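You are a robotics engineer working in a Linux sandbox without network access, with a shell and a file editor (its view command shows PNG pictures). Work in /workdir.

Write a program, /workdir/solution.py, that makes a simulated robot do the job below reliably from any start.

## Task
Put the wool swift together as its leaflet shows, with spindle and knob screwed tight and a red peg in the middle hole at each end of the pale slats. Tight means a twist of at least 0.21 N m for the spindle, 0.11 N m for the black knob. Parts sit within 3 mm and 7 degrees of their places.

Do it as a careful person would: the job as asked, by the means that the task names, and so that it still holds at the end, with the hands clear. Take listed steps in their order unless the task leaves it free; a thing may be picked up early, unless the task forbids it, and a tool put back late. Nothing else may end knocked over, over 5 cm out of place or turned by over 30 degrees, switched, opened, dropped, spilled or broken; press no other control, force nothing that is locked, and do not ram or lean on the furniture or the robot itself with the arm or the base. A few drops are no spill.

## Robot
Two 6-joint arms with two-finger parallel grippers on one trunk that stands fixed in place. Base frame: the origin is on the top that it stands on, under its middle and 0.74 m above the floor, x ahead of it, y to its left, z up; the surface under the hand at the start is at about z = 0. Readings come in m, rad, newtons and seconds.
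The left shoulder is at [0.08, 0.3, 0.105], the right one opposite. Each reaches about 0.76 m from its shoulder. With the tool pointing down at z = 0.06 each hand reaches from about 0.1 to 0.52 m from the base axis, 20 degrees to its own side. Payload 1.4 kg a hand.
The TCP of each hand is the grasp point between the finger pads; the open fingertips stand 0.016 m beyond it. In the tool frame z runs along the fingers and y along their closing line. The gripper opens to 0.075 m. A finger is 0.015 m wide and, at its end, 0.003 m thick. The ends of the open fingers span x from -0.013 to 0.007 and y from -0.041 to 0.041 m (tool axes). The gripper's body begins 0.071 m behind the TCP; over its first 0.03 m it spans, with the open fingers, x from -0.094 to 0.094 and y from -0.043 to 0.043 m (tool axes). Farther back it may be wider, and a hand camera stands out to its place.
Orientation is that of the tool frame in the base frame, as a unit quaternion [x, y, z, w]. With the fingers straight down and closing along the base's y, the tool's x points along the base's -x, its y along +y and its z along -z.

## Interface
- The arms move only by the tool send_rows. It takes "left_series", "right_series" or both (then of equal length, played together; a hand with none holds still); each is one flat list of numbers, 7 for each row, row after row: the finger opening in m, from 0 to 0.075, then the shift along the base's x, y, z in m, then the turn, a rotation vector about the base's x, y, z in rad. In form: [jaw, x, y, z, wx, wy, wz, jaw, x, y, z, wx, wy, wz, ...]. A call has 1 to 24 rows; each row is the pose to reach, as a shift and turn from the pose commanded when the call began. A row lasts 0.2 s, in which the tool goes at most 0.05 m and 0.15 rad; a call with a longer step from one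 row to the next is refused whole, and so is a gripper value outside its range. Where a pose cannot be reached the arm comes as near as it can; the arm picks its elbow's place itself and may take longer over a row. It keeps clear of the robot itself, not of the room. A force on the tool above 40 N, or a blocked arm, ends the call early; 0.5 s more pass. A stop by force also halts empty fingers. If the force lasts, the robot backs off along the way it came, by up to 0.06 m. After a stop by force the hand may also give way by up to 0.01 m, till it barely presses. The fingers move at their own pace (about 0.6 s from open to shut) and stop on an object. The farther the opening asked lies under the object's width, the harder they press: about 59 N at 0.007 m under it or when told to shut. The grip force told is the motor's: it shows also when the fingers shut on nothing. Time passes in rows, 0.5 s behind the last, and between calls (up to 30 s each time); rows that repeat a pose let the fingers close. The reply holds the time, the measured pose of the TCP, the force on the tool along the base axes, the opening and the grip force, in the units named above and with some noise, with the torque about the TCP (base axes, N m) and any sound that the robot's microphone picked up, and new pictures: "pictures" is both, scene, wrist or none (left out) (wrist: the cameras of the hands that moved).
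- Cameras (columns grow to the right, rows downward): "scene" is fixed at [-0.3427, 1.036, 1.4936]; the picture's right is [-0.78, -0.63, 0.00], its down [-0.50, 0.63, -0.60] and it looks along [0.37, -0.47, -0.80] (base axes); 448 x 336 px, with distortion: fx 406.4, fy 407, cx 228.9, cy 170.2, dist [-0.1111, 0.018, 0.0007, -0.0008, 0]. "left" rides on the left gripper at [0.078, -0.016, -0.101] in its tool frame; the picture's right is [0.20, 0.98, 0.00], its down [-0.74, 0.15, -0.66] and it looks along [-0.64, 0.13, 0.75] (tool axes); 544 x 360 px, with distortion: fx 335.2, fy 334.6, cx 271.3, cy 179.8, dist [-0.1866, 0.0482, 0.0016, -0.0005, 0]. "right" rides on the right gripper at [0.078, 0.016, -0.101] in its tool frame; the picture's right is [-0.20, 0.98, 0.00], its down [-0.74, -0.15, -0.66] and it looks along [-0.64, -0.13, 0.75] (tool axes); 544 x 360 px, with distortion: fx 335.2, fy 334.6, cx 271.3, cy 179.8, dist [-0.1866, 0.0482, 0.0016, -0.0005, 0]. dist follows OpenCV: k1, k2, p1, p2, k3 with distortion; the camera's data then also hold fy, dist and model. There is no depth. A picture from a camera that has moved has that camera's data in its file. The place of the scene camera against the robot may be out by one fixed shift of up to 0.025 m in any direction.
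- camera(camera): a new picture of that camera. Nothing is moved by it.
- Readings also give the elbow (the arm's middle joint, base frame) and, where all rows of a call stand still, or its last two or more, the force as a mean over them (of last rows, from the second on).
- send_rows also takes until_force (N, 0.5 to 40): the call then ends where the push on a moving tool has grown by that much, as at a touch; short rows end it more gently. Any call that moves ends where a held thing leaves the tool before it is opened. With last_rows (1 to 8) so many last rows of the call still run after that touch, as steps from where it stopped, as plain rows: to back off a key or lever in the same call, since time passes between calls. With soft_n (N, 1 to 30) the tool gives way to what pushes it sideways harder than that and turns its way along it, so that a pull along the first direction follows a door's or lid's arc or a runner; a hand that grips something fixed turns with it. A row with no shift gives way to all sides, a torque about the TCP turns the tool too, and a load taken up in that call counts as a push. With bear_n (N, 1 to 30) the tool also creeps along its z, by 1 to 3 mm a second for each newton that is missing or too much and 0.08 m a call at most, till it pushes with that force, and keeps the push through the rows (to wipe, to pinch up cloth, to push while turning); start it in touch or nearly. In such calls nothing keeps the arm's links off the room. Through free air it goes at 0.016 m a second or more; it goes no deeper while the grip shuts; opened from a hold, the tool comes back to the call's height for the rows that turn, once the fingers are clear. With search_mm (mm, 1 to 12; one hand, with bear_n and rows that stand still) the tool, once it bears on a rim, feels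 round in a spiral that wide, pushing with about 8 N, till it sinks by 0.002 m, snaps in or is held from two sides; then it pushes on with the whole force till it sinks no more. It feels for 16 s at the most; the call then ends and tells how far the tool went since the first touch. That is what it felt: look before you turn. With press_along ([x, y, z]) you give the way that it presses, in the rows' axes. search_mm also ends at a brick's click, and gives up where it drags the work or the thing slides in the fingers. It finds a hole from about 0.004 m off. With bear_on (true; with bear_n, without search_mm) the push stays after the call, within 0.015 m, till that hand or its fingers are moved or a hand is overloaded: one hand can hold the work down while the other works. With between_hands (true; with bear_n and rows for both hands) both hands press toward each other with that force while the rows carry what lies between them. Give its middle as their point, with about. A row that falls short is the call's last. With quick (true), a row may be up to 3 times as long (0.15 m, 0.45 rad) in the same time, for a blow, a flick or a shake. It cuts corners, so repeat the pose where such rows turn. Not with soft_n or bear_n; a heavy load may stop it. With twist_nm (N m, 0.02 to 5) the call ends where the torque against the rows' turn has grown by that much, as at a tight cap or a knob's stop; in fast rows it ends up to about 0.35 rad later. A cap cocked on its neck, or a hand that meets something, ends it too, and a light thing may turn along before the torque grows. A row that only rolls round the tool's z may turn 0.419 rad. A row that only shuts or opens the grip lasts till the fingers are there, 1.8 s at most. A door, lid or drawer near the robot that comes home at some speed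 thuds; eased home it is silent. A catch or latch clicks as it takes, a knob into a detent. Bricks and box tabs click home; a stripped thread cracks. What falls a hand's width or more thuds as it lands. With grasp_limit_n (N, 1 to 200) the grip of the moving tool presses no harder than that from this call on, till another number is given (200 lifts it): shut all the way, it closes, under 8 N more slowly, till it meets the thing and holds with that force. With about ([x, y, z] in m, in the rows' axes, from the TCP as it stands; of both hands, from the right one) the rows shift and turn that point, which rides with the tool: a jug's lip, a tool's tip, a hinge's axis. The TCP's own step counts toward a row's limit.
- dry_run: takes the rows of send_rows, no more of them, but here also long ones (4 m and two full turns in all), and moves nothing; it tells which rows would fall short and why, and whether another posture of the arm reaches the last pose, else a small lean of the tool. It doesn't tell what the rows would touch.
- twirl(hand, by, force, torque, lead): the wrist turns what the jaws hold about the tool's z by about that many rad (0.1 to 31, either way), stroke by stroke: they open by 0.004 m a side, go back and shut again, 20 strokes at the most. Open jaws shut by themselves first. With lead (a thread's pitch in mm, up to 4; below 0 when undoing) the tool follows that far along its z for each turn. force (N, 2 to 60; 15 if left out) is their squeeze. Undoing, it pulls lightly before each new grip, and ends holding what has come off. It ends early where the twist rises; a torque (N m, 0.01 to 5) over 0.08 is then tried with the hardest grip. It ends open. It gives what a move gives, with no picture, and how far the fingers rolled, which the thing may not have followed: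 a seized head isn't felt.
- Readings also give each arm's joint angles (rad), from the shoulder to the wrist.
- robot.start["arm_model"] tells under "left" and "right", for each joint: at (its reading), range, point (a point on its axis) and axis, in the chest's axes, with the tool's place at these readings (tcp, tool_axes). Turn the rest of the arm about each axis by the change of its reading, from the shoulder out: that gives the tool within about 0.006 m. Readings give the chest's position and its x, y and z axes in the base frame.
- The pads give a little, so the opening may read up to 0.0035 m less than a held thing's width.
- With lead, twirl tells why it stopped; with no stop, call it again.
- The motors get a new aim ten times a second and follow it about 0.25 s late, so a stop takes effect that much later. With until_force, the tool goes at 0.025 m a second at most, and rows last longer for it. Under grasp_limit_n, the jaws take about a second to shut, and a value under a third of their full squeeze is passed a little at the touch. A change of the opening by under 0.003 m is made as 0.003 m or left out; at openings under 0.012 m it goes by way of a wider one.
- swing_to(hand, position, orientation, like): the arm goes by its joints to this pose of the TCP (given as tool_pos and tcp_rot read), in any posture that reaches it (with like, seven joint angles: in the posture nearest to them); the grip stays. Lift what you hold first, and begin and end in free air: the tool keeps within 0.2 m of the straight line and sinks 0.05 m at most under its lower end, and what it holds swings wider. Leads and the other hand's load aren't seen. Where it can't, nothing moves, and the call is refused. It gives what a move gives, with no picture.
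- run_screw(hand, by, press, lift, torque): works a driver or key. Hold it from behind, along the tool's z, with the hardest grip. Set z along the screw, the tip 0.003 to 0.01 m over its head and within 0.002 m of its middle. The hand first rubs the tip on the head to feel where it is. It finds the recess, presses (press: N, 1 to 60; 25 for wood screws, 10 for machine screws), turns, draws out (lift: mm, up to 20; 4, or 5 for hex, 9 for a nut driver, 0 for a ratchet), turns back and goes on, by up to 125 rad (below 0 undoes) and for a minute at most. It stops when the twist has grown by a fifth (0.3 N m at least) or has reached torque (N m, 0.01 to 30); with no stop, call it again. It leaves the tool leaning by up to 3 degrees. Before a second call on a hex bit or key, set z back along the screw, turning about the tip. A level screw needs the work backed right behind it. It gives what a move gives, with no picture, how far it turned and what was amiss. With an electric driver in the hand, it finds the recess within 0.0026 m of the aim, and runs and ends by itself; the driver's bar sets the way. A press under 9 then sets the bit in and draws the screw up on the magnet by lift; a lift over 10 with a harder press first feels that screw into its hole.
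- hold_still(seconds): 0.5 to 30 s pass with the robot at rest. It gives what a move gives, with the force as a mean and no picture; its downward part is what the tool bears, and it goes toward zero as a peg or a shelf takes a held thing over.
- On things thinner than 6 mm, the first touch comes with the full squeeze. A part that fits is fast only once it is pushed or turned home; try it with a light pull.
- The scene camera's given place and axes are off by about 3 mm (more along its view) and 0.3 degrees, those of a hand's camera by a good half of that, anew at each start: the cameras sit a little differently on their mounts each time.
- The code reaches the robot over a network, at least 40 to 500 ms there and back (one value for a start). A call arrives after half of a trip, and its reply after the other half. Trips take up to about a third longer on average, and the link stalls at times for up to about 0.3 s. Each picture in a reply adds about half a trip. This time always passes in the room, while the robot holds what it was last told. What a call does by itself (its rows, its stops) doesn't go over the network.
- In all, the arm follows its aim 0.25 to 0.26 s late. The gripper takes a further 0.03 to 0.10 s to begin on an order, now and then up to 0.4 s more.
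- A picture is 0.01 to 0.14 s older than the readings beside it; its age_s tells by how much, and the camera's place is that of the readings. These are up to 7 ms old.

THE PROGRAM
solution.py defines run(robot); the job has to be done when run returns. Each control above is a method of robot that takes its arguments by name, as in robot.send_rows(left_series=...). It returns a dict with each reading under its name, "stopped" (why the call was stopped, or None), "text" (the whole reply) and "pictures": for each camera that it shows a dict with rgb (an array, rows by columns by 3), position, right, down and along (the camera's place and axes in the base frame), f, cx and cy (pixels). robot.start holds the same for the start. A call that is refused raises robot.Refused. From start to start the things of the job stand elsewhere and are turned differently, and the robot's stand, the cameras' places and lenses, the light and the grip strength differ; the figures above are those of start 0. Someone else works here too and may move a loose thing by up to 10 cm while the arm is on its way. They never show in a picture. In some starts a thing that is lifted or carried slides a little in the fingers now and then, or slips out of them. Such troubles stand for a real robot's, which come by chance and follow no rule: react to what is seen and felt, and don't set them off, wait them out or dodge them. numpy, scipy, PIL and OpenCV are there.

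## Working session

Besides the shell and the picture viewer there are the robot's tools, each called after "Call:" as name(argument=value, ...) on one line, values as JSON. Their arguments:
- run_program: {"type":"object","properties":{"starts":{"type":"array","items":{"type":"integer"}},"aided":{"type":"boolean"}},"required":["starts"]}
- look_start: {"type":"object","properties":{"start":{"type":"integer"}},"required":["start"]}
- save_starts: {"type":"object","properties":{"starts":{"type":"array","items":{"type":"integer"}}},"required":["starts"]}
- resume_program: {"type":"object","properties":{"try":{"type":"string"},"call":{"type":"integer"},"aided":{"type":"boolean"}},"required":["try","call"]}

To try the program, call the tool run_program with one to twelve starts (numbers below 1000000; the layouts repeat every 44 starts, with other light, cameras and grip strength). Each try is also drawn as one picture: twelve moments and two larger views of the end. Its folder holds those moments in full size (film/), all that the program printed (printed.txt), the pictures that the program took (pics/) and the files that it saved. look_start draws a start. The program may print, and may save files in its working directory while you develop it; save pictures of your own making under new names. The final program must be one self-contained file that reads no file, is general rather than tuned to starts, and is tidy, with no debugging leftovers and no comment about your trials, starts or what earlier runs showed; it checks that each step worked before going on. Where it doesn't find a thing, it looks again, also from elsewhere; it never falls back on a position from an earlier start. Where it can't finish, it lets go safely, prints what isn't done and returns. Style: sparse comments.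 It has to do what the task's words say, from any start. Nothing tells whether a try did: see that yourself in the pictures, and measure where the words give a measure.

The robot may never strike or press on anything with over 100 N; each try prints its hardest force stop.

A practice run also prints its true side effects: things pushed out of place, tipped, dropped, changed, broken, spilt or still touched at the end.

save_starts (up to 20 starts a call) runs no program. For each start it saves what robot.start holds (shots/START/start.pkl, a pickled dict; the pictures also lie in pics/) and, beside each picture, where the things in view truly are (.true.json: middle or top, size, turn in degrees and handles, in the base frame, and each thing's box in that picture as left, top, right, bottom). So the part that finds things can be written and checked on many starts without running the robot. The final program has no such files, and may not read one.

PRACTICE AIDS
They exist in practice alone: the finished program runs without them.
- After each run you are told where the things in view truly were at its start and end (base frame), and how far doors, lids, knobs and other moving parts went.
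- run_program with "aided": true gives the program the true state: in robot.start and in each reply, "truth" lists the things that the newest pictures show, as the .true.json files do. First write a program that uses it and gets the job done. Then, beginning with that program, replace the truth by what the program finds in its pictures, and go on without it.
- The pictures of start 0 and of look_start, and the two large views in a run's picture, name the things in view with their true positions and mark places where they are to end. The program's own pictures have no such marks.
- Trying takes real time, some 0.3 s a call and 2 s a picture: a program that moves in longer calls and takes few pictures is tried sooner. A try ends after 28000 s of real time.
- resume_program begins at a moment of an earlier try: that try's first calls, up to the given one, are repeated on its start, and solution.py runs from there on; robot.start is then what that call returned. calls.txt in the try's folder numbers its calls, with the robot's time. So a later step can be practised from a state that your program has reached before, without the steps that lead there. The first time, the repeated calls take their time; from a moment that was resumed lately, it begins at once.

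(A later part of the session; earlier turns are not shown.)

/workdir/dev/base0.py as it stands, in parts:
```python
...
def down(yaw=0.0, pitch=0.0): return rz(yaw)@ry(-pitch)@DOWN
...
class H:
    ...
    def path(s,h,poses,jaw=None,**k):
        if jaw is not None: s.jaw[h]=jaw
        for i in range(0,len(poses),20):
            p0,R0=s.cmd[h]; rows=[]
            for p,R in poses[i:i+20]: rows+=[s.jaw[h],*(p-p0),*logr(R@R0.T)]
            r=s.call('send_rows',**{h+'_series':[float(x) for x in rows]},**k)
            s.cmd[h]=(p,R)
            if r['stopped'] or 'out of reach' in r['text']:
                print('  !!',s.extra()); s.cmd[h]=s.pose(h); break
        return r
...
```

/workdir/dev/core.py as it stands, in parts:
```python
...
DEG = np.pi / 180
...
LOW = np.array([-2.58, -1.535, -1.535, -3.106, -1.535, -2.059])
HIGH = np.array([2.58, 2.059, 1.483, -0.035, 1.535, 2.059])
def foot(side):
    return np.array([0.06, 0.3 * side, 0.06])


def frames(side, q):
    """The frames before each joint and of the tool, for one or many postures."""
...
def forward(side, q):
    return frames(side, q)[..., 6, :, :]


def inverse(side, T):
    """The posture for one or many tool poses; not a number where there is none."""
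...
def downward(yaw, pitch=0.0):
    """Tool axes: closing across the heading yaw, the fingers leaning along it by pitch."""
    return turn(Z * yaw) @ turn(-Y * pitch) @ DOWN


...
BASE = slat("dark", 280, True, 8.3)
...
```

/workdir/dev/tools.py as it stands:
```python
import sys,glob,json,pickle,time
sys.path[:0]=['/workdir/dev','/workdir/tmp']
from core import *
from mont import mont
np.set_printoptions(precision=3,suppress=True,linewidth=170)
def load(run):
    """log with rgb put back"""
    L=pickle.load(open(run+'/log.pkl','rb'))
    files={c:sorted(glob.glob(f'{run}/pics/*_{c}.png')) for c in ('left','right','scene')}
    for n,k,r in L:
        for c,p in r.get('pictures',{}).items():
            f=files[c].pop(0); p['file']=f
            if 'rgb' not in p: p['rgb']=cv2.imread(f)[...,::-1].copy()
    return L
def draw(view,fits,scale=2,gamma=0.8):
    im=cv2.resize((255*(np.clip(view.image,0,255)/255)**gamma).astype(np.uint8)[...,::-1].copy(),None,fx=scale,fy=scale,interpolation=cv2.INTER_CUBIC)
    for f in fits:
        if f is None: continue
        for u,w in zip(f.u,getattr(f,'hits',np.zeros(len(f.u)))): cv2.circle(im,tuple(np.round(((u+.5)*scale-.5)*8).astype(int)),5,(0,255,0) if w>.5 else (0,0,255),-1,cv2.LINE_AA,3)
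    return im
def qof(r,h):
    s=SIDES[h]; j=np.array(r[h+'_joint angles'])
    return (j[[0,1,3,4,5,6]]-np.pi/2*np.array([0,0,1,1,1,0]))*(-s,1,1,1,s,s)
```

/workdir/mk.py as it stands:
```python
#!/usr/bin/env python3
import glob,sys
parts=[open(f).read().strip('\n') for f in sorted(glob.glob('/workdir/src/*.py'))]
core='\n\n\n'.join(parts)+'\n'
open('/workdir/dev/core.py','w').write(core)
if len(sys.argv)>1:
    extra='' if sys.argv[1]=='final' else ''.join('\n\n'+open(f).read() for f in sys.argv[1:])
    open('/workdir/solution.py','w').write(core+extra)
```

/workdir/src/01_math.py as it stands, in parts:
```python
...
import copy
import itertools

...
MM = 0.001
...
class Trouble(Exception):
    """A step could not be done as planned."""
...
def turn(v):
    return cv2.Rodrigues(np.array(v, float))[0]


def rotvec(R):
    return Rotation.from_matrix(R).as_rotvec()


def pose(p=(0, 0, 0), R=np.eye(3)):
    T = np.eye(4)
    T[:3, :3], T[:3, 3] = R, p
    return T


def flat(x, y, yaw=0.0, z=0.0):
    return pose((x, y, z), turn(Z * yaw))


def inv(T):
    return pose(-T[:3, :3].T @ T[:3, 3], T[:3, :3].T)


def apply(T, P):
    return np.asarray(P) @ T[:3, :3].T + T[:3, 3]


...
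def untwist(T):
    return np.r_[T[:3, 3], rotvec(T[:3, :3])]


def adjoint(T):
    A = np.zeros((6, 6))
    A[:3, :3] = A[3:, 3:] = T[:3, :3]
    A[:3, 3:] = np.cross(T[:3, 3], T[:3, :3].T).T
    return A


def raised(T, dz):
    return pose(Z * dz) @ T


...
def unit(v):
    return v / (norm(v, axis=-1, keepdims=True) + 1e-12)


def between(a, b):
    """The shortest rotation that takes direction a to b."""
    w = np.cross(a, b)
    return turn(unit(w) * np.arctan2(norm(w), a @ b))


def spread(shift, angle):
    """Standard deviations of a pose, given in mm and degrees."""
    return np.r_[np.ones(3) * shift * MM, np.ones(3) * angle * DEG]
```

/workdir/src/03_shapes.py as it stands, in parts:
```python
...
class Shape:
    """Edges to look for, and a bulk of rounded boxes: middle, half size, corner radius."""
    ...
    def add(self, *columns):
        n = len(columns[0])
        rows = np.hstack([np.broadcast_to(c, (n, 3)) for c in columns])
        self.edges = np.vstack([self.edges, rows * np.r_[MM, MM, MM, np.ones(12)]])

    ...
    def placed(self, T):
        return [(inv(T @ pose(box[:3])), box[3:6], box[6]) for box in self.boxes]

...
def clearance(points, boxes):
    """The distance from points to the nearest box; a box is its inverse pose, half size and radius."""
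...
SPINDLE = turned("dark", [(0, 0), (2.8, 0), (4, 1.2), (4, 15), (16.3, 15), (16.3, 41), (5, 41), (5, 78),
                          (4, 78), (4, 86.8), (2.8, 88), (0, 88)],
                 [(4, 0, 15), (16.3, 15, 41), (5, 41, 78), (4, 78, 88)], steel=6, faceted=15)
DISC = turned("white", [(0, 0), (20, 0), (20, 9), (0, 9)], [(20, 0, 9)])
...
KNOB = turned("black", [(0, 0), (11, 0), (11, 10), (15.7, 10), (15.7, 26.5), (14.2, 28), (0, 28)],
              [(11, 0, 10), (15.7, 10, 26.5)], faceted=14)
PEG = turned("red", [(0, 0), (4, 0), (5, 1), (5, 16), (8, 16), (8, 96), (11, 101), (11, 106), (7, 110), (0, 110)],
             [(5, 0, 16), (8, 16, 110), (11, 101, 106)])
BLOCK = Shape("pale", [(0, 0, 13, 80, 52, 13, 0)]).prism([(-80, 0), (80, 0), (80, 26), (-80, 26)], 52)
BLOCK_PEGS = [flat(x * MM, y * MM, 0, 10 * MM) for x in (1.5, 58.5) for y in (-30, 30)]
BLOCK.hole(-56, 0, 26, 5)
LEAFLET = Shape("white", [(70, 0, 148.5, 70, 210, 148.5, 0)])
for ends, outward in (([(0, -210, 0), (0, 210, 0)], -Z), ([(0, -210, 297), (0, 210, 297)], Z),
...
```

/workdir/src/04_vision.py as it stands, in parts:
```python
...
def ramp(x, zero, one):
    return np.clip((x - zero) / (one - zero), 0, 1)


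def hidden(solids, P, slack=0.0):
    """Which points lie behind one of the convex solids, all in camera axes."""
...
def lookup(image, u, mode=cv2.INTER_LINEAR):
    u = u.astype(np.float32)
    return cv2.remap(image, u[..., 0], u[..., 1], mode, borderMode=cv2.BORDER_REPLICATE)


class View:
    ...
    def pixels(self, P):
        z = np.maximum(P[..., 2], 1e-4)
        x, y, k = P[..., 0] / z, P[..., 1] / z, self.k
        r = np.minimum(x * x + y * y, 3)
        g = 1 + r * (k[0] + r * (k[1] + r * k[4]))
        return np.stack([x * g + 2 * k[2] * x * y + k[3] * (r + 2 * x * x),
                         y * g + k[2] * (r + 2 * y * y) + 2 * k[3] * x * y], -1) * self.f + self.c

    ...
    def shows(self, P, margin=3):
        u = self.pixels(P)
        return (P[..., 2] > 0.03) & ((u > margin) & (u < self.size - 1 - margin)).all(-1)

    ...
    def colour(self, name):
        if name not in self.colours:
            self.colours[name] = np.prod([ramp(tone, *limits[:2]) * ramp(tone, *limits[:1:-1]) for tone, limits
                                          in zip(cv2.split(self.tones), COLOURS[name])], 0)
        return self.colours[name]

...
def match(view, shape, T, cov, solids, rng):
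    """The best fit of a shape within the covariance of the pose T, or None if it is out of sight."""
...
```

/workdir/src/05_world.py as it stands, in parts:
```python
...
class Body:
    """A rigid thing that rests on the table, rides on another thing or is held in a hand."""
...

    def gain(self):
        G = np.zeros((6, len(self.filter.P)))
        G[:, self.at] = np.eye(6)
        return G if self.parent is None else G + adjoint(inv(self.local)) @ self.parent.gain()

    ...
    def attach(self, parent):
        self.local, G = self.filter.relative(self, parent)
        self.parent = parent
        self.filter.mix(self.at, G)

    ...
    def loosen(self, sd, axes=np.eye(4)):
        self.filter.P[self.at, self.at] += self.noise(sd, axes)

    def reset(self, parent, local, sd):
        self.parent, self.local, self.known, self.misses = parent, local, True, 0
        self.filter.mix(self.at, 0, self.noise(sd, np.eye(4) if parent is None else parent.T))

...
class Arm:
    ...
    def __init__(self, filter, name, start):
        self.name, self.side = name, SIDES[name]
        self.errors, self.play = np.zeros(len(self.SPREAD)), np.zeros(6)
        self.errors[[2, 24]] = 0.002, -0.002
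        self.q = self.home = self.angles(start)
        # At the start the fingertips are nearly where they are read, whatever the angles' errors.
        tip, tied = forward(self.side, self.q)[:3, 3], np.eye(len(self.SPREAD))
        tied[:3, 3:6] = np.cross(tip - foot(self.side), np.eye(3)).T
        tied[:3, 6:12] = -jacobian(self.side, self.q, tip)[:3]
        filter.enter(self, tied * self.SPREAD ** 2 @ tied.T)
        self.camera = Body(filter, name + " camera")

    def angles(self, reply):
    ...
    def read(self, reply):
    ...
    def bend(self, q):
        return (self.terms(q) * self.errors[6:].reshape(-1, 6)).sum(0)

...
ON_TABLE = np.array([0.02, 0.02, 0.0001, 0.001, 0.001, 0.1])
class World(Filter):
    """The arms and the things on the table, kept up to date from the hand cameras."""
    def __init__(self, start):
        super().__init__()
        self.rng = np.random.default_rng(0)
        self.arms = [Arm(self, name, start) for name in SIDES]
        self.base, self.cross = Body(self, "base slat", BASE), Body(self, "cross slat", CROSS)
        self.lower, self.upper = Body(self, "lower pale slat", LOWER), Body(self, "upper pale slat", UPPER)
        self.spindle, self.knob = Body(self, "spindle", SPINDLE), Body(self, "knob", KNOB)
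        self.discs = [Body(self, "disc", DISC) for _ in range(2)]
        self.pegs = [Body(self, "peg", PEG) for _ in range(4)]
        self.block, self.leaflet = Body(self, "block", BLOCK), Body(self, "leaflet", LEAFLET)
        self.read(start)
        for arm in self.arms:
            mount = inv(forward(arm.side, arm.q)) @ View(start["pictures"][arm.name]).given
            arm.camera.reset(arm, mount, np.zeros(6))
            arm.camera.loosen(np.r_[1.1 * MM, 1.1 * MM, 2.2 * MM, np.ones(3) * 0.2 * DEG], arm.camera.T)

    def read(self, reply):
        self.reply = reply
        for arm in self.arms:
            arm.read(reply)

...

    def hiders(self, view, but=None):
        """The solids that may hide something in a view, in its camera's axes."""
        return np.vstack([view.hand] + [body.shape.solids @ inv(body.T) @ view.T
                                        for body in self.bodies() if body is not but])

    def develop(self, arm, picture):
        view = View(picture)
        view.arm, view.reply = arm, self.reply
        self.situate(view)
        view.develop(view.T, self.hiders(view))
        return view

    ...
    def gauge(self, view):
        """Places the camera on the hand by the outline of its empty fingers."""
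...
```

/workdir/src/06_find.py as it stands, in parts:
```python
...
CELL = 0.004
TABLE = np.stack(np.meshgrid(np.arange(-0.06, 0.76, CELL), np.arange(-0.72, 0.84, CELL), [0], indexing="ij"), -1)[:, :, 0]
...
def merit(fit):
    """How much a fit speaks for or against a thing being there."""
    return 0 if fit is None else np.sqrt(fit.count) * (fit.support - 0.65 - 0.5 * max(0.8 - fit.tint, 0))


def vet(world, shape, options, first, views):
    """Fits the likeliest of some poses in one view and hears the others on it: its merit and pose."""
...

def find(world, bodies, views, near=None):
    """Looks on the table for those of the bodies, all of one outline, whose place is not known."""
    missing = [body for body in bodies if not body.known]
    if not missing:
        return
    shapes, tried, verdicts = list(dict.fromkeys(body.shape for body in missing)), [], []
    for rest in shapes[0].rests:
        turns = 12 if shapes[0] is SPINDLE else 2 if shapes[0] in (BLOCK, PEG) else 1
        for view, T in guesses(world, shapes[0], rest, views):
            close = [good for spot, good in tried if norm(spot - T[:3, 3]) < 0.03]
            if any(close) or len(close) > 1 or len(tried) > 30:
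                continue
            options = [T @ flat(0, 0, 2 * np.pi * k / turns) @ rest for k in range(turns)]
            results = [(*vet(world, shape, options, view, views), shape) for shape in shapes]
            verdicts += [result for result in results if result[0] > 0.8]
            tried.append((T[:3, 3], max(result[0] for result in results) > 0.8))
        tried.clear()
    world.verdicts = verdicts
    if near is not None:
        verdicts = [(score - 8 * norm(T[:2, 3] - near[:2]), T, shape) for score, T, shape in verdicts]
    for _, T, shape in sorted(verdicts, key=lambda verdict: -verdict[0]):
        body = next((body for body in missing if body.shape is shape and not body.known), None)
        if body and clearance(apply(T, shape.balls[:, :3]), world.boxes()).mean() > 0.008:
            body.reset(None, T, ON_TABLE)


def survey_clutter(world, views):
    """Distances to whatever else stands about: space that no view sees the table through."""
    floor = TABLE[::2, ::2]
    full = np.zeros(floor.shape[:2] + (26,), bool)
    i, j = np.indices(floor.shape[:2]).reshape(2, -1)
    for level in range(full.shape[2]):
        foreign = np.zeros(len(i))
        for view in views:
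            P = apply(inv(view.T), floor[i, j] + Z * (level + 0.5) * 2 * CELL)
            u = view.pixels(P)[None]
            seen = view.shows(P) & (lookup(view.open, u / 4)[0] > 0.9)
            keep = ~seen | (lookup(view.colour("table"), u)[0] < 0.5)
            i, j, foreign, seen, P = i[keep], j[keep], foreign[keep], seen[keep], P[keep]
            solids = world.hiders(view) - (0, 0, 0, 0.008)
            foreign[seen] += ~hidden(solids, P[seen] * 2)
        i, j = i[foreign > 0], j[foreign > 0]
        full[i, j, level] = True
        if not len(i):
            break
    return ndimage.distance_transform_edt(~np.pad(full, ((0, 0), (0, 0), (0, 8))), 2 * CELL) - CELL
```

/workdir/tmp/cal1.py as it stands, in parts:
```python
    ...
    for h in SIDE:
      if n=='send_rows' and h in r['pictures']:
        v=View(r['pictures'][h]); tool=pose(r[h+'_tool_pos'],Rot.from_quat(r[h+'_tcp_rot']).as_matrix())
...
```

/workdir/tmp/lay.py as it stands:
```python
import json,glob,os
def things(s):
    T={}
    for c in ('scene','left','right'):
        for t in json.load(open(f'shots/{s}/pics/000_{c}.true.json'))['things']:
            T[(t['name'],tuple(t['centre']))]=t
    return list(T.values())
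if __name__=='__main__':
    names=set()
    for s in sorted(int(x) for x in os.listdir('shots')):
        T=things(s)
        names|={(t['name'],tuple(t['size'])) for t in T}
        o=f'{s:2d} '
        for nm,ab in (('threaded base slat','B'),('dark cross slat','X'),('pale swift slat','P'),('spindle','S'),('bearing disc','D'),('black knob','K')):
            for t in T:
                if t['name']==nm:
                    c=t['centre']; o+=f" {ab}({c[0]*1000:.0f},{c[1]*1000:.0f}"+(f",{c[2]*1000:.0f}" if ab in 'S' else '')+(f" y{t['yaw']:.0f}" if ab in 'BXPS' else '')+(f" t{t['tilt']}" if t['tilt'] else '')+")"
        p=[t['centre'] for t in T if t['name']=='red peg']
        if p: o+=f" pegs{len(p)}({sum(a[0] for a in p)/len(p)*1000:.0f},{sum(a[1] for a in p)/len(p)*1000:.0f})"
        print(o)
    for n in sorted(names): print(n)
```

```bash
cd /workdir && python3 - <<'E'
p='src/06_find.py'
s=open(p).read()
s=s.replace('''    return 0 if fit is None else np.sqrt(fit.count) * (fit.support - 0.65 - 0.5 * max(0.8 - fit.tint, 0))
''','''    if fit is None:
        return 0
    score = np.sqrt(fit.count) * (fit.support - 0.65 - 0.5 * max(0.8 - fit.tint, 0))
    return score if score > 0 else max(score, -3) * ramp(fit.share, 0.15, 0.6)
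''')
a=s.index('def survey_clutter')
s=s[:a]+'''def find_stood(world, body, places, views):
    """Looks for a body in the likeliest of some holes of the block."""
    score, place = max(((vet(world, body.shape, [world.block.T @ place], views)[0], place) for place in places),
                       key=lambda entry: entry[0])
    if score > 0.8:
        body.reset(world.block, place, spread(0.6, 2))


def survey_clutter(world, views):
    """How high other things stand on the table: the space that no view sees the table through."""
    floor = TABLE[::2, ::2]
    heights = np.zeros(floor.shape[:2])
    i, j = np.indices(heights.shape).reshape(2, -1)
    for z in np.arange(CELL, 0.2, 2 * CELL):
        foreign = np.zeros(len(i))
        for view in views:
            if len(i):
                P = apply(inv(view.T), floor[i, j] + Z * z)
                u = view.pixels(P)[None]
                seen = view.shows(P) & (lookup(view.open, u / 4)[0] > 0.9)
                keep = ~seen | (lookup(view.colour("table"), u)[0] < 0.5)
                i, j, foreign, seen, P = i[keep], j[keep], foreign[keep], seen[keep], P[keep]
                foreign[seen] += ~hidden(world.hiders(view) - (0, 0, 0, 0.008), P[seen] * 2)
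        i, j = i[foreign > 0], j[foreign > 0]
        heights[i, j] = z
    return heights
'''
a=s.index('def vet'); b=s.index('def find(')
s=s[:a]+'''def vet(world, shape, options, views, first=None):
    """Fits the likeliest of some poses in one view and hears the others on it: its merit and pose."""
    def fit(view, T, sd):
        A, relative = adjoint(pose(R=T[:3, :3].T)), inv(view.T) @ T
        B = adjoint(inv(relative))
        cov = A @ np.diag(np.square(sd)) @ A.T + B @ view.doubt @ B.T * (0.2 if view is first else 2)
        return match(view, shape, relative, cov, world.hiders(view), world.rng)

    T, score = options[0], 0
    if first:
        best = max((fit(first, T, (0.006, 0.006, 0.001, 0.01, 0.01, 0.12)) for T in options), key=merit)
        if merit(best) <= 0:
            return 0, None
        T, score = first.T @ best.T, merit(best)
        nearest = min(options, key=lambda option: norm(option - T))
        spot = first.T[:3, 3] + (T - first.T)[:3, 3] * (nearest - first.T)[2, 3] / (T - first.T)[2, 3]
        T = pose(spot, between(T[:3, :3] @ nearest[2, :3], Z) @ T[:3, :3])
    return score + sum(merit(fit(view, T, spread(1.5, 1.5))) for view in views if view is not first), T


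'''+s[b:]
s=s.replace("vet(world, shape, options, view, views)","vet(world, shape, options, views, view)")
s=s.replace("turns = 12 if shapes[0] is SPINDLE else 2 if shapes[0] in (BLOCK, PEG) else 1","turns = {SPINDLE: 12, PEG: 2}.get(shapes[0], 1)")
s=s.replace('''            body.reset(None, T, ON_TABLE)
''','''            body.reset(None, T, ON_TABLE + (body is world.spindle) * spread(5, 4))
            world.tidy(body)
''')
s+='''

def find_pegs(world, views):
    """Finds which way round the block lies, and the pegs and spindle that stand in it."""
    ways = [world.block.T @ flat(0, 0, yaw) for yaw in (0, np.pi)]
    world.block.local = max(ways, key=lambda T: sum(vet(world, PEG, [T @ hole], views)[0] for hole in BLOCK_PEGS[2:]))
    for peg, hole in zip(world.pegs, BLOCK_PEGS):
        peg.reset(world.block, hole, spread(0.4, 1))
'''
open(p,'w').write(s)

p='src/03_shapes.py'
s=open(p).read()
s=s.replace("BLOCK.hole(-56, 0, 26, 5)\n","BLOCK_SPINDLE = flat(-56 * MM, 0, 0, 11 * MM)\n")
s+='''
UPPER_ARM = Shape(None, [(0, 0, -110, 40, 45, 150, 30)])
FOREARM = Shape(None, [(-125, 0, -5, 165, 42, 45, 0)])
HAND = Shape(None, [(-44, 0, -150, 45, 45, 70, 45), (0, 0, -90, 96, 65, 30, 0), (-25, 0, -25, 35, 55, 42, 0)])
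STAND = Shape(None, [(0, 0, 40, 60, 60, 40, 60), (-15, 0, 400, 45, 45, 400, 45)]
              + [box for y in (-300, 300) for box in ((60, y, 6, 37, 101, 6, 0), (62, y, 70, 50, 50, 70, 50))])
'''
open(p,'w').write(s)

p='src/05_world.py'
s=open(p).read()
s=s.replace('''        self.read(start)
        for arm in self.arms:
            mount''','''        self.heights, self.clutter = None, None
        self.read(start)
        for arm in self.arms:
            mount''')
s=s.replace('''    def hiders(self''','''    def tidy(self, body=None):
        """Takes a body that has turned up out of the clutter, and works out the distances to the rest."""
        if self.heights is not None:
            if body:
                self.heights[clearance(TABLE[::2, ::2], body.shape.placed(body.T)) < 0.025] = 0
            full = self.heights[..., None] >= np.arange(CELL / 2, 0.28, 2 * CELL)
            self.clutter = ndimage.distance_transform_edt(~full, 2 * CELL) - CELL

    def hiders(self''')
s=s.replace('''        self.camera = Body(filter, name + " camera")
''','''        self.camera, self.load = Body(filter, name + " camera"), None
''')
s=s.replace('''    def gain(self):
        if self.sensitivity''','''    def solve(self, T):
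        return inverse(self.side, inv(self.stand) @ T)

    def leeway(self, q):
        return leeway(q - self.posture + self.q)

    def limbs(self):
        F = self.stand @ frames(self.side, self.posture)
        return [(UPPER_ARM, F[2]), (FOREARM, F[3]), (HAND, F[6])]

    def gain(self):
        if self.sensitivity''')
open(p,'w').write(s)
E
cat > src/07_plan.py <<'E'
# ---------------------------------------------------------------- planning

# Rows of balls across a finger: z, radius, the x of the rearmost, how many.
FINGER = [(14.4, 1.5, -3, 3), (8, 2, -9, 3), (0, 2.7, -16, 4), (-10, 3.8, -25, 5), (-22, 6.5, -32, 5),
          (-36, 9.5, -40, 4), (-54, 12.5, -50, 4)]
REACH = np.array([0.4, 0.4, 0.35, 0.25, 0.2, 0.17])


def hand_balls(side, gap):
    balls = [(x, s * (gap / MM / 2 + r), z, r + max(-z, 0) / 20) for s in (-1, 1)
             for z, r, back, n in FINGER for x in np.linspace(back, 6.5 - r, n)]
    balls += [(x, y, -85, 22) for x in (-77, -54, -31, -9) for y in (-30, 0, 30)]
    balls += [(-44, 0, -120, 40), (-44, 0, -165, 42), (78, -16 * side, -101, 23), (60, -12 * side, -118, 26),
              (25, -6 * side, -120, 26)]
    return np.array(balls) * MM


class Space:
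    """The obstacles for one arm."""

    def __init__(self, world, arm, but=(), extra=()):
        self.arm, self.clutter = arm, world.clutter
        other = world.arms[arm is world.arms[0]]
        self.boxes = world.boxes(but) + STAND.placed(np.eye(4)) + list(extra)
        self.neighbour = [box for shape, T in other.limbs() for box in shape.placed(T)]
        self.wall = world.leaflet.T[0, 3] + 0.195 if world.leaflet.known else 0.64

    def distance(self, P, boxes):
        low, high = P.reshape(-1, 3).min(0), P.reshape(-1, 3).max(0)
        boxes = [box for box in boxes if norm(np.clip(inv(box[0])[:3, 3], low, high) - inv(box[0])[:3, 3])
                 < norm(box[1]) + 0.08]
        d = np.minimum(clearance(P, boxes), self.wall - P[..., 0])
        if self.clutter is not None:
            cell = np.moveaxis((P - TABLE[0, 0] - Z * CELL) / (2 * CELL), -1, 0)
            d = np.minimum(d, ndimage.map_coordinates(self.clutter, cell, order=1, mode="nearest"))
        return d

    def room(self, q, balls, others=True, floor=0.0):
        """The least distance to an obstacle in each posture, for the arm and the balls at its tool."""
        F = self.arm.stand @ frames(self.arm.side, q)

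        def at(i, points):
            return points @ F[:, i, :3, :3].transpose(0, 2, 1) + F[:, i, None, :3, 3]

        hand = at(6, balls[:, :3])
        links = np.hstack([at(2, np.outer([0, -0.06, -0.12], Z)), at(3, np.outer(np.arange(5) * -0.05, X))])
        P, radii = np.hstack([hand, links]), np.r_[balls[:, 3], np.full(8, 0.048)]
        d = np.minimum(self.distance(P, self.boxes + self.neighbour * others), P[..., 2] - floor) - radii
        own = clearance((hand - F[:, 2, None, :3, 3]) @ F[:, 2, :3, :3], UPPER_ARM.placed(np.eye(4)))
        return np.minimum(d.min(1), (own - balls[:, 3]).min(1))

    def route(self, goal, balls, rng):
        """Postures that lead to the goal in straight joint moves, as wide of things as its ends allow."""
        ends = np.array([self.arm.posture, goal])
        tight = self.room(ends, balls) - 0.002

        def free(q):
            away = norm((q[:, None] - ends) * REACH, axis=2)
            return self.room(q, balls) >= np.minimum((tight + 0.25 * np.maximum(away - 0.01, 0)).min(1), margin)

        def joined(a, b):
            q = np.linspace(a, b, 3 + int(norm((a - b) * REACH) / 0.008))
            return free(q[2::5]).all() and free(q).all()

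        def length(*path):
            return norm(np.diff(path, axis=0) * REACH, axis=1).sum()

        for margin, scatter in ((0.022, 0.15), (0.014, 0.3), (0.006, 0.5)):
            if joined(*ends):
                return list(ends)
            n = 400
            via = ends[0] + np.clip(rng.uniform(-0.4, 1.4, (n, 1)), 0, 1) * (ends[1] - ends[0])
            via += rng.normal(0, scatter, (n, 6)) * rng.uniform(0, 1, (n, 1))
            via += rng.uniform(0, 1, (n, 1)) * rng.uniform((0, -0.7, -0.4, 0, 0, 0), (0, 0, 0.2, 0.5, 0, 0), (n, 6))
            via = via[self.arm.leeway(via) > 0.06]
            firsts, lasts = [], []
            for q in sorted(via[free(via)], key=lambda q: length(ends[0], q, ends[1]))[::2][:70]:
                firsts += [q] * bool(joined(ends[0], q))
                lasts += [q] * bool(joined(q, ends[1]))
                if firsts and lasts and firsts[-1] is lasts[-1]:
                    return [ends[0], q, ends[1]]
            paths = sorted(([ends[0], a, b, ends[1]] for a in firsts for b in lasts), key=lambda path: length(*path))
            for path in paths[:60]:
                if joined(path[1], path[2]):
                    return path
        raise Trouble("there is no free way for the %s arm" % self.arm.name)


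Grasp = namedtuple("Grasp", "tool width cost")
Hold = namedtuple("Hold", "cost arm grasp pick place gap")


def grasps(shape):
    """Tool poses in a part's axes, with the width between the fingers and a cost."""
    def at(x, z, pitch, depth, width, cost, yaw=0.0):
        return Grasp(pose((x * MM, 0, z * MM), downward(yaw, pitch)) @ pose(-Z * depth * MM), width * MM, cost)

    if shape is DISC:
        return [at(0, z, pitch, 12, 40, 2 * abs(pitch - 0.1)) for pitch, z in
                ((0, 5.8), (0.2, 6.3), (0.4, 6.8), (0.6, 7), (0.8, 7), (-0.25, 6.8))]
    if shape is KNOB:
        return [at(0, 19, pitch, 8, 32, 2 * abs(pitch)) for pitch in (0, 0.2, 0.4, 0.6, 0.8, -0.3, -0.8, 1.57, -1.57)]
    if shape is SPINDLE:
        return [at(0, z, pitch, depth, width, cost + 0.5 * abs(pitch - 0.3))
                for z, depth, width, cost in ((28, 6, 32, 0), (58, 7, 10, 1))
                for pitch in np.r_[-3, -2.5, -2, -1.57, -1.2, -1, -0.85, -0.7, -0.5, 0, 0.3, 0.5, 0.7, 0.85, 1, 1.2, 1.57, 2]]
    if shape is PEG:
        return [at(0, z, pitch, depth, 16, abs(z - 60) / 40 + abs(pitch - 0.8) + depth / 10)
                for z, depth in ((50, 0), (65, 0), (80, 0), (60, 11))
                for pitch in (0, 0.3, 0.55, 0.8, 1.0, 1.25, 1.57, -0.8, -1.57)]
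    return [at(-x, 9, pitch, 2 - 4 * (pitch > 0.3), 34, cost + 1.5 * abs(pitch - 0.1))
            for x, cost in ((33, 0), (55, 0.6), (80, 2), (0, 0.5), (-45, 1.5))
            for pitch in (0, 0.2, 0.4, 0.6, -0.25)]


def spins(shape, T):
    """The poses that a part cannot be told from T in; a lying one keeps a level y among them."""
    if not len(shape.flanks):
        return np.array([T, T @ flat(0, 0, np.pi)])
    return np.array([T @ flat(0, 0, np.arctan2(T[2, 1], T[2, 0]) + a) for a in np.arange(24) * np.pi / 12])


BACK = 0.045


def rate(space, body, T, lift):
    """For each grasp of a part at the pose T: the cost, tool pose and jaw opening of the best way to take it."""
    arm, options = space.arm, grasps(body.shape)
    tools = spins(body.shape, T)[None] @ np.array([grasp.tool for grasp in options])[:, None]
    q = arm.solve(np.array([tools, tools @ pose(-Z * BACK / 2), tools @ pose(-Z * BACK),
                            raised(tools, lift / 2), raised(tools, lift)]))
    leeways = arm.leeway(q).min(0)
    strain = 3 * ramp(leeways, 0.3, 0.05) + 0.15 * q[0, ..., 5] ** 2 + 0.8 * q[0, ..., 4] ** 2
    strain += 12 * np.maximum(norm(tools[..., :2, 3] - foot(arm.side)[:2], axis=-1) - 0.45, 0)
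    costs, gaps = np.full(leeways.shape, np.inf), np.zeros(leeways.shape)
    widths = np.array([grasp.width for grasp in options])
    near = copy.copy(space)
    near.boxes = space.boxes + body.shape.placed(T)
    for width, (spare, cost) in itertools.product(set(widths), ((0.02, 0), (0.011, 0.8))):
        i, j = np.nonzero((leeways > 0.05) & (widths == width)[:, None] & (costs > strain + cost + 0.5))
        if len(i):
            balls = hand_balls(arm.side, width + spare)
            room = near.room(q[:3, i, j].reshape(-1, 6), balls, False, -0.004).reshape(3, -1)
            lifted = space.room(q[3:, i, j].reshape(-1, 6), balls, False, -0.004).reshape(2, -1)
            room = np.minimum(room.min(0), lifted.min(0))
            low = (balls[:, :3] @ tools[i, j, 2, :3].T + tools[i, j, 2, 3] - balls[:, 3:]).min(0)
            total = np.where((room > 0.0012) & (low > 0.0008), strain[i, j] + cost + 4 * ramp(room, 0.005, 0), np.inf)
            gaps[i, j] = np.where(total < costs[i, j], width + spare, gaps[i, j])
            costs[i, j] = np.minimum(total, costs[i, j])
    best, each = costs.argmin(1), np.arange(len(options))
    return costs[each, best], tools[each, best], gaps[each, best]


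def holds(space, body, picks, places):
    """The ways for one arm to take a part from one rated pose to another, the best first."""
    found = [Hold(picks[0][i] + places[0][i] + grasp.cost, space.arm, grasp, picks[1][i], places[1][i], picks[2][i])
             for i, grasp in enumerate(grasps(body.shape))]
    return sorted((hold for hold in found if np.isfinite(hold.cost)), key=lambda hold: hold.cost)
E
cat > src/08_motion.py <<'E'
# ---------------------------------------------------------------- moving

class Stopped(Trouble):
    """A move ended before its goal."""


class Driver:
    """Sends the arms along paths of true postures, leading each joint by what its friction holds back."""

    SAG = np.array([0, 10.5, 3.5, 0, 0, 0]) * MM
    DRAG = np.array([7, 10.5, 11.5, 10.5, 10.5, 10.5]) * MM

    def __init__(self, robot, world):
        self.robot, self.world = robot, world
        for arm in world.arms:
            arm.aim, arm.way, arm.jaw = arm.q - self.SAG, np.zeros(6), 0.075
            arm.drag = self.DRAG.copy()

    def call(self, name, **options):
        try:
            reply = getattr(self.robot, name)(**options)
        except self.robot.Refused as refusal:
            raise Trouble("the robot refused a move: %s" % refusal) from None
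        self.world.read(reply)
        return reply

    def look(self, arm):
        picture = self.robot.camera(camera=arm.name)["pictures"][arm.name]
        return self.world.develop(arm, picture)

    def aims(self, arm, postures):
        """The commands that take the joints through some postures, and the ways they then went last."""
        aims, way, last = [], arm.way, arm.q
        for posture in postures:
            q = posture - arm.bend(posture - arm.posture + arm.q)
            moved = abs(q - last) > 0.0006
            way, last = np.where(moved, np.sign(q - last), way), np.where(moved, q, last)
            aims.append(np.clip(last - self.SAG + arm.drag * way, LOW + 0.002, HIGH - 0.002))
        return aims, way

    def send(self, aims, **options):
        """Plays rows of commanded postures, for one arm or both; returns the reply and whether all ran."""
        for first in range(0, max(map(len, aims.values())), 24):
            series = {}
            for arm, rows in aims.items():
                start, rows = forward(arm.side, arm.aim), rows[first:first + 24]
                series[arm.name + "_series"] = [
                    float(v) for T in forward(arm.side, np.array(rows))
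                    for v in (arm.jaw, *(T - start)[:3, 3], *rotvec(T[:3, :3] @ start[:3, :3].T))]
                arm.aim = rows[-1]
            reply = self.call("send_rows", **series, **options)
            if reply["stopped"] or "out of reach" in reply["text"]:
                for arm in aims:
                    self.relax(arm)
                return reply, False
        return reply, True

    def relax(self, arm):
        """Takes the command to be where the arm rests, when it is not known."""
        arm.aim, arm.way = arm.q - self.SAG, np.zeros(6)

    def follow(self, paths, **options):
        """Moves through the air along rows of postures and learns from where the joints come to rest."""
        plans = {arm: self.aims(arm, path) for arm, path in paths.items()}
        before = {arm: arm.q for arm in paths}
        reply, done = self.send({arm: plan[0] for arm, plan in plans.items()}, **options)
        if not done:
            raise Stopped(reply["stopped"] or "a pose was out of reach")
        for arm, (aims, way) in plans.items():
            miss = arm.q - (aims[-1] + self.SAG - arm.drag * way)
            went = np.ptp(np.vstack([aims, before[arm]]), axis=0) > 0.03
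            reversed_ = went & (way * arm.way < 0) & (abs(arm.q - before[arm]).max() < 0.3)
            arm.drag = np.clip(arm.drag - 0.15 * miss * way * reversed_, 0.003, 0.03)
            arm.aim, arm.way, arm.miss = arm.aim + miss * np.where(abs(miss) > 0.006, 0.9, 0.6), way, miss
        return reply

    def paced(self, sides, corners, speed=1.0):
        """Rows along straight joint moves, easing in and out of each, for one or more arms at once."""
        rows = []
        for a, b in zip(corners, corners[1:]):
            steps = 0
            for side, q0, q1 in zip(sides, a, b):
                T = forward(side, np.linspace(q0, q1, 9))
                turns = norm(rotvec(T[1:, :3, :3] @ T[:-1, :3, :3].transpose(0, 2, 1)), axis=1)
                steps = max(steps, 8 * norm(np.diff(T[:, :3, 3], axis=0), axis=1).max() / 0.038, 8 * turns.max() / 0.115)
            n = int(steps / speed) + 2
            pace = np.minimum(np.minimum(np.arange(n) + 1, n - np.arange(n)) / 2, 1)
            rows += [np.add(a, t * np.subtract(b, a)) for t in np.cumsum(pace) / pace.sum()]
        return np.array(rows).transpose(1, 0, 2)

    def swing(self, goals):
        arms = list(goals)
        rows = self.paced([arm.side for arm in arms], [[arm.posture for arm in arms], list(goals.values())])
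        self.follow(dict(zip(arms, rows)))

    def balls(self, arm):
        balls = hand_balls(arm.side, arm.gap if arm.load else max(arm.gap, arm.jaw))
        if arm.load:
            held = arm.load.shape.balls
            balls = np.vstack([balls, np.c_[apply(arm.load.local, held[:, :3]), held[:, 3]]])
        return balls

    def posture(self, arm, T):
        q = arm.solve(T)
        if np.min(arm.leeway(q)) < 0:
            raise Trouble("the %s hand cannot reach that far" % arm.name)
        return q

    def travel(self, arm, goal):
        """Goes round the obstacles to a posture."""
        corners = Space(self.world, arm, [arm.load]).route(goal, self.balls(arm), self.world.rng)
        self.follow({arm: self.paced([arm.side], [[q] for q in corners], 0.8 if arm.load else 1)[0]})

    def straight(self, arm, T, step):
        shift, spin = (T - arm.T)[:3, 3], rotvec(T[:3, :3] @ arm.T[:3, :3].T)
        n = int(max(norm(shift) / step, norm(spin) / step / 4)) + 1
        return self.posture(arm, np.array([pose(arm.T[:3, 3] + shift * t, turn(spin * t) @ arm.T[:3, :3])
                                           for t in np.arange(1, n + 1) / n]))

    def line(self, arm, T, step=0.012, **options):
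        return self.follow({arm: self.straight(arm, T, step)}, **options)

    def jaws(self, arm, opening, **options):
        arm.jaw = float(np.clip(opening, 0, 0.075))
        reply = self.send({arm: [arm.aim]}, **options)[0]
        return reply
E
sed -i 's/^import itertools$/import itertools\nfrom collections import namedtuple/' src/01_math.py; ./mk.py; cd dev; python3 -c "import core"; cat ../runs/010_start3/calls.txt | head -8 | cut -c1-150
```

```text
1 1.0 s send_rows
2 2.6 s send_rows
3 7.3 s send_rows
4 7.8 s camera
5 8.5 s camera
6 10.4 s send_rows
7 10.8 s camera
8 11.4 s camera
```

```bash
cd /workdir && cat > src/09_skills.py <<'E'
# ---------------------------------------------------------------- skills

def lookout(arm, way, azimuth):
    """A high posture in which the hand camera looks down; azimuth counts outward, in degrees."""
    return np.array([azimuth * DEG * arm.side, -0.35, 0.05, -0.1, -0.6 * way * arm.side, 1.57 * way * arm.side])


def rest_posture(arm):
    return np.array([70 * DEG * arm.side, -0.35, 0.05, -0.1, 0, 0])


class Worker:
    """Looks for parts, picks them up and puts them down."""

    def __init__(self, robot):
        self.world = World(robot.start)
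        self.driver = Driver(robot, self.world)

    def note(self, *words):
        pass

    def look(self, arm):
        self.view = self.driver.look(arm)
        return self.world.observe(self.view)

    def survey(self):
        world, driver = self.world, self.driver
        for arm in world.arms:
            world.gauge(world.develop(arm, driver.robot.start["pictures"][arm.name]))
        driver.swing({arm: arm.solve(pose(arm.T[:3, 3] + Z * 0.035, downward(0, 0.12))) for arm in world.arms})
        driver.swing({arm: np.array([0, 0, 0, -0.15, 0, 0]) for arm in world.arms})
        views = []
        for stations in zip([(-1, 20), (-1, -15), (1, 50), (1, 20), (1, -12), (1, -40)],
                            [(-1, -15), (-1, 20), (1, -40), (1, -12), (1, 20), (1, 65)]):
            for arm in world.arms:
                arm.jaw = 0.004
            driver.swing({arm: lookout(arm, *station) for arm, station in zip(world.arms, stations)})
            views += [driver.look(arm) for arm in world.arms]
        last = world.reply
        for view in views[:2]:
            world.gauge(view)
        for bodies in ([world.leaflet], [world.block], [world.lower, world.upper], [world.base, world.cross]):
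            find(world, bodies, views)
        if world.block.known:
            find_pegs(world, views)
        for step in (world.observe, world.situate):
            for view in views:
                world.read(view.reply)
                step(view)
        world.read(last)
        if world.block.known:
            find_stood(world, world.spindle, [BLOCK_SPINDLE], views)
        for bodies in ([world.spindle], world.discs, [world.knob]):
            find(world, bodies, views)
        world.heights = survey_clutter(world, views)
        world.tidy()
        return views

    def park(self, arm):
        if abs(arm.posture - rest_posture(arm)).max() > 0.2:
            self.driver.travel(arm, rest_posture(arm))

    def other(self, arm):
        return self.world.arms[arm is self.world.arms[0]]

    def ways(self, body, T, lift, target, drop):
        """All direct ways to take a part from T to the target."""
        found = []
        for arm in self.world.arms:
            space = Space(self.world, arm, [body])
            picks = rate(space, body, T, lift)
            if np.isfinite(picks[0]).any():
                found += holds(space, body, picks, rate(space, body, target, drop))
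        return sorted(found, key=lambda hold: hold.cost)

    def settle(self, arm, goal, limits, tries=3):
        """Moves the hand straight to a pose, and again while it is off by more than the limits along the base."""
        for _ in range(tries):
            self.driver.line(arm, goal())
            self.note("settle", (arm.T - goal())[:3, 3] * 1000)
            if (abs(arm.T - goal())[:3, 3] < limits).all():
                break

    def pick(self, body, hold, lift):
        world, driver, arm = self.world, self.driver, hold.arm
        grasp = inv(body.T) @ hold.pick
        self.park(self.other(arm))
        arm.jaw = hold.gap
        driver.travel(arm, driver.posture(arm, body.T @ grasp @ pose(-Z * BACK)))
        if body not in self.look(arm):
            raise Trouble("the %s is not where it was" % body.name)
        driver.line(arm, body.T @ grasp @ pose(-Z * 0.006))
        self.look(arm)
        self.settle(arm, lambda: body.T @ grasp, np.array([1.5, 1.5, 0.7]) * MM)
        driver.jaws(arm, 0)
        self.note("grip", arm.gap, arm.grip, hold.grasp.width)
        if abs(arm.gap - hold.grasp.width + 0.001) > 0.004:
            raise Trouble("the fingers missed the %s" % body.name)
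        self.take(arm, body)
        driver.line(arm, raised(arm.T, lift))
        self.look(arm)

    def take(self, arm, body):
        """Books a part as held: the fingers have centred it and turned it flat to their pads."""
        body.attach(arm)
        R, centre = body.local[:3, :3], apply(inv(body.local), (0, 0, 0.005))
        if len(body.shape.flanks):
            R, centre = between(R[:, 2], unit(R[:, 2] * (1, 0, 1))) @ R, centre * (0, 0, 1)
        else:
            R, centre = between(R[:, 1], Y * np.sign(R[1, 1])) @ R, centre * (1, 0, 1)
        body.local = pose(apply(body.local, centre) * (1, 0, 1) - R @ centre, R)
        body.loosen(np.r_[0.7 * MM, 0.4 * MM, 0.5 * MM, DEG, 2 * DEG, DEG], arm.T)
        arm.load = body
E
cat > dev/harness.py <<'E'
import pickle, time, os, traceback, sys
np.set_printoptions(precision=2, suppress=True, linewidth=170)
class Logged:
    def __init__(s, robot, n=0):
        s.robot, s.start, s.Refused, s.n = robot, robot.start, robot.Refused, n
        s.log = [('start', {}, s.strip(robot.start))]; s.f = open('dbg.txt', 'w', buffering=1); s.t = robot.start.get('time_s', 0)
    def strip(s, r): return {k: ({c: {a: b for a, b in p.items() if a != 'rgb'} for c, p in v.items()} if k == 'pictures' else v) for k, v in r.items()}
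    def __getattr__(s, name):
        def call(**k):
            r = getattr(s.robot, name)(**k); s.n += 1; s.log.append((name, k, s.strip(r))); s.t = r.get('time_s', s.t)
            extra = [l for l in r.get('text', '').split('\n') if l and not l.startswith(('left_', 'right_', 'chest', 'time_s', 'left joints allow', 'right joints allow', 'truth', 'picture'))]
            if name != 'camera' and (extra or r['stopped']): s.say('  <', name, r['stopped'], ' | '.join(extra)[:500])
            return r
        return call
    def say(s, *a): print(f'{s.n:3d} {s.t:5.0f}', *[round(x, 4) if isinstance(x, float) else x for x in a], file=s.f)
R = None
Worker.note = lambda self, *a: R.say(*a)
_observe = World.observe
def observe(self, view):
    seen = _observe(self, view); observe.n += 1
    R.say(f'v{observe.n}', view.arm.name[0], ' '.join(f"{'' if b in seen else '!'}{b.name[:3]}:{f.count},{f.support:.2f},{f.tint:.1f},{f.surprise:.0f}" for b, f in view.fits.items() if f and (b not in seen or f.surprise > 12 or f.T[2, 3] < 0.21)))
    im = cv2.resize((255 * (np.clip(view.image, 0, 255) / 255) ** 0.8).astype(np.uint8)[..., ::-1].copy(), None, fx=2, fy=2, interpolation=cv2.INTER_CUBIC)
    for f in view.fits.values():
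        if f:
            for u, w in zip(f.u, f.hits): cv2.circle(im, tuple(np.round(((u + .5) * 2 - .5) * 8).astype(int)), 7, (0, 255, 0) if w > .5 else (0, 0, 255), -1, cv2.LINE_AA, 3)
    cv2.imwrite(f'v{observe.n:03d}.jpg', im, [cv2.IMWRITE_JPEG_QUALITY, 85])
    R.fits.append((R.n, view.arm.name, view.T, view.arm.q.copy(), view.arm.play.copy(), view.arm.T, [(b.name, b in seen, f.T, f.information) for b, f in view.fits.items() if f]))
    return seen
observe.n = 0
World.observe = observe
SHAPES = {k: v for k, v in globals().items() if isinstance(v, Shape)}
def plain(o):
    if isinstance(o, Shape): return ('shape', next(k for k, v in SHAPES.items() if v is o))
    if o is R: return ('robot', '')
    if isinstance(o, (View, Sighting)): return ('none', '')
    if isinstance(o, type) and o.__name__ in globals() and globals()[o.__name__] is o and o.__module__ == Shape.__module__: return ('class', o.__name__)
def checkpoint(job, tag):
    class P(pickle.Pickler):
        def persistent_id(s, o): return plain(o)
    with open(f'ck_{tag}.pkl', 'wb') as f: P(f).dump((R.n, job))
    R.say('CHECKPOINT', tag, R.n)
def restore(path):
    class U(pickle.Unpickler):
        def persistent_load(s, p): return {'shape': SHAPES, 'class': globals(), 'robot': {'': R}, 'none': {'': None}}[p[0]][p[1]]
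    n, job = U(open(path, 'rb')).load()
    if R: R.n = n
    return job
def where(job):
    R.say(' '.join(f"{b.name[:3]}{(b.T[:3, 3] * 1000).round().astype(int).tolist()}" for b in job.world.bodies()).replace(', ', ','))
def run(robot):
    global R
    R = Logged(robot); R.fits = []; t0 = time.time()
    try: main(R)
    except Exception:
        R.say(traceback.format_exc()); print(traceback.format_exc()[-400:])
    finally:
        pickle.dump(R.log, open('log.pkl', 'wb')); pickle.dump(R.fits, open('fits.pkl', 'wb'))
        R.say('real', round(time.time() - t0), 'cpu', round(time.process_time()))
E
cat > dev/x1.py <<'E'
def rel(a,b): 
    e=untwist(inv(b)@a); return np.r_[e[:3]*1000,e[3:]/DEG]
def main(robot):
    job=Worker(robot); w=job.world; d=job.driver
    job.survey(); where(job); checkpoint(job,'survey')
    site=flat(0.235,0.0,0.75)
    hold=job.ways(w.base,w.base.T,0.04,site,0.04)[0]; R.say(hold.arm.name,hold.cost,hold.gap,rel(hold.grasp.tool,np.eye(4)))
    arm=hold.arm
    job.pick(w.base,hold,0.04); R.say('in hand',rel(inv(w.base.local),hold.grasp.tool))
    T=hold.place@inv(hold.grasp.tool); T=min(spins(BASE,site),key=lambda S:norm(S@inv(w.base.local)-hold.place))
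    d.travel(arm,d.posture(arm,raised(T,0.04)@inv(w.base.local))); job.look(arm)
    for z in (0.004,0.001,-0.001,-0.003,-0.005):
        d.line(arm,raised(T,z)@inv(w.base.local)); R.say('down',z,rel(w.base.T,T),arm.force,arm.miss*1000)
    job.look(arm); R.say(rel(w.base.T,T))
    d.line(arm,raised(T,0.0)@inv(w.base.local))
    d.jaws(arm,0.055); w.base.attach(None); arm.load=None; w.base.loosen(spread(1,1)); job.look(arm); R.say(rel(w.base.T,T))
    d.line(arm,arm.T@pose(-Z*BACK)); job.look(arm); R.say(rel(w.base.T,T)); where(job)
    checkpoint(job,'base')
E
./mk.py dev/harness.py dev/x1.py; cd dev; cat > ../tmp/p1.py <<'E'
from d1 import *
w,V=survey('runs/010_start3',3,False); w.heights=w.clutter; w.tidy()
job=Worker.__new__(Worker); job.world=w
t=time.time(); H=job.ways(w.base,w.base.T,0.04,flat(0.235,0,0.75),0.04); print(time.time()-t,[(h.arm.name,round(h.cost,2),h.gap) for h in H[:5]])
h=H[0]; t=time.time(); print(Space(w,h.arm).route(h.arm.solve(h.pick@pose(-Z*BACK)),hand_balls(h.arm.side,0.05),w.rng),time.time()-t)
cv2.imwrite('tmp/a.png',cv2.resize((w.heights[::-1,::-1]*1200).astype(np.uint8),None,fx=4,fy=4,interpolation=0))
E
cd ../tmp; python3 p1.py
```

```text
3 20+0.9s bas:1 cro:3 low:4 upp:4 spi:3 kno:5 dis:0 dis:4 peg:3 peg:2 peg:3 peg:3 blo:2 lea:4
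0.11591720581054688 []Traceback (most recent call last):
  File "/workdir/tmp/p1.py", line 5, in <module>
    h=H[0]; t=time.time(); print(Space(w,h.arm).route(h.arm.solve(h.pick@pose(-Z*BACK)),hand_balls(h.arm.side,0.05),w.rng),time.time()-t)
      ~^^^
IndexError: list index out of range
```

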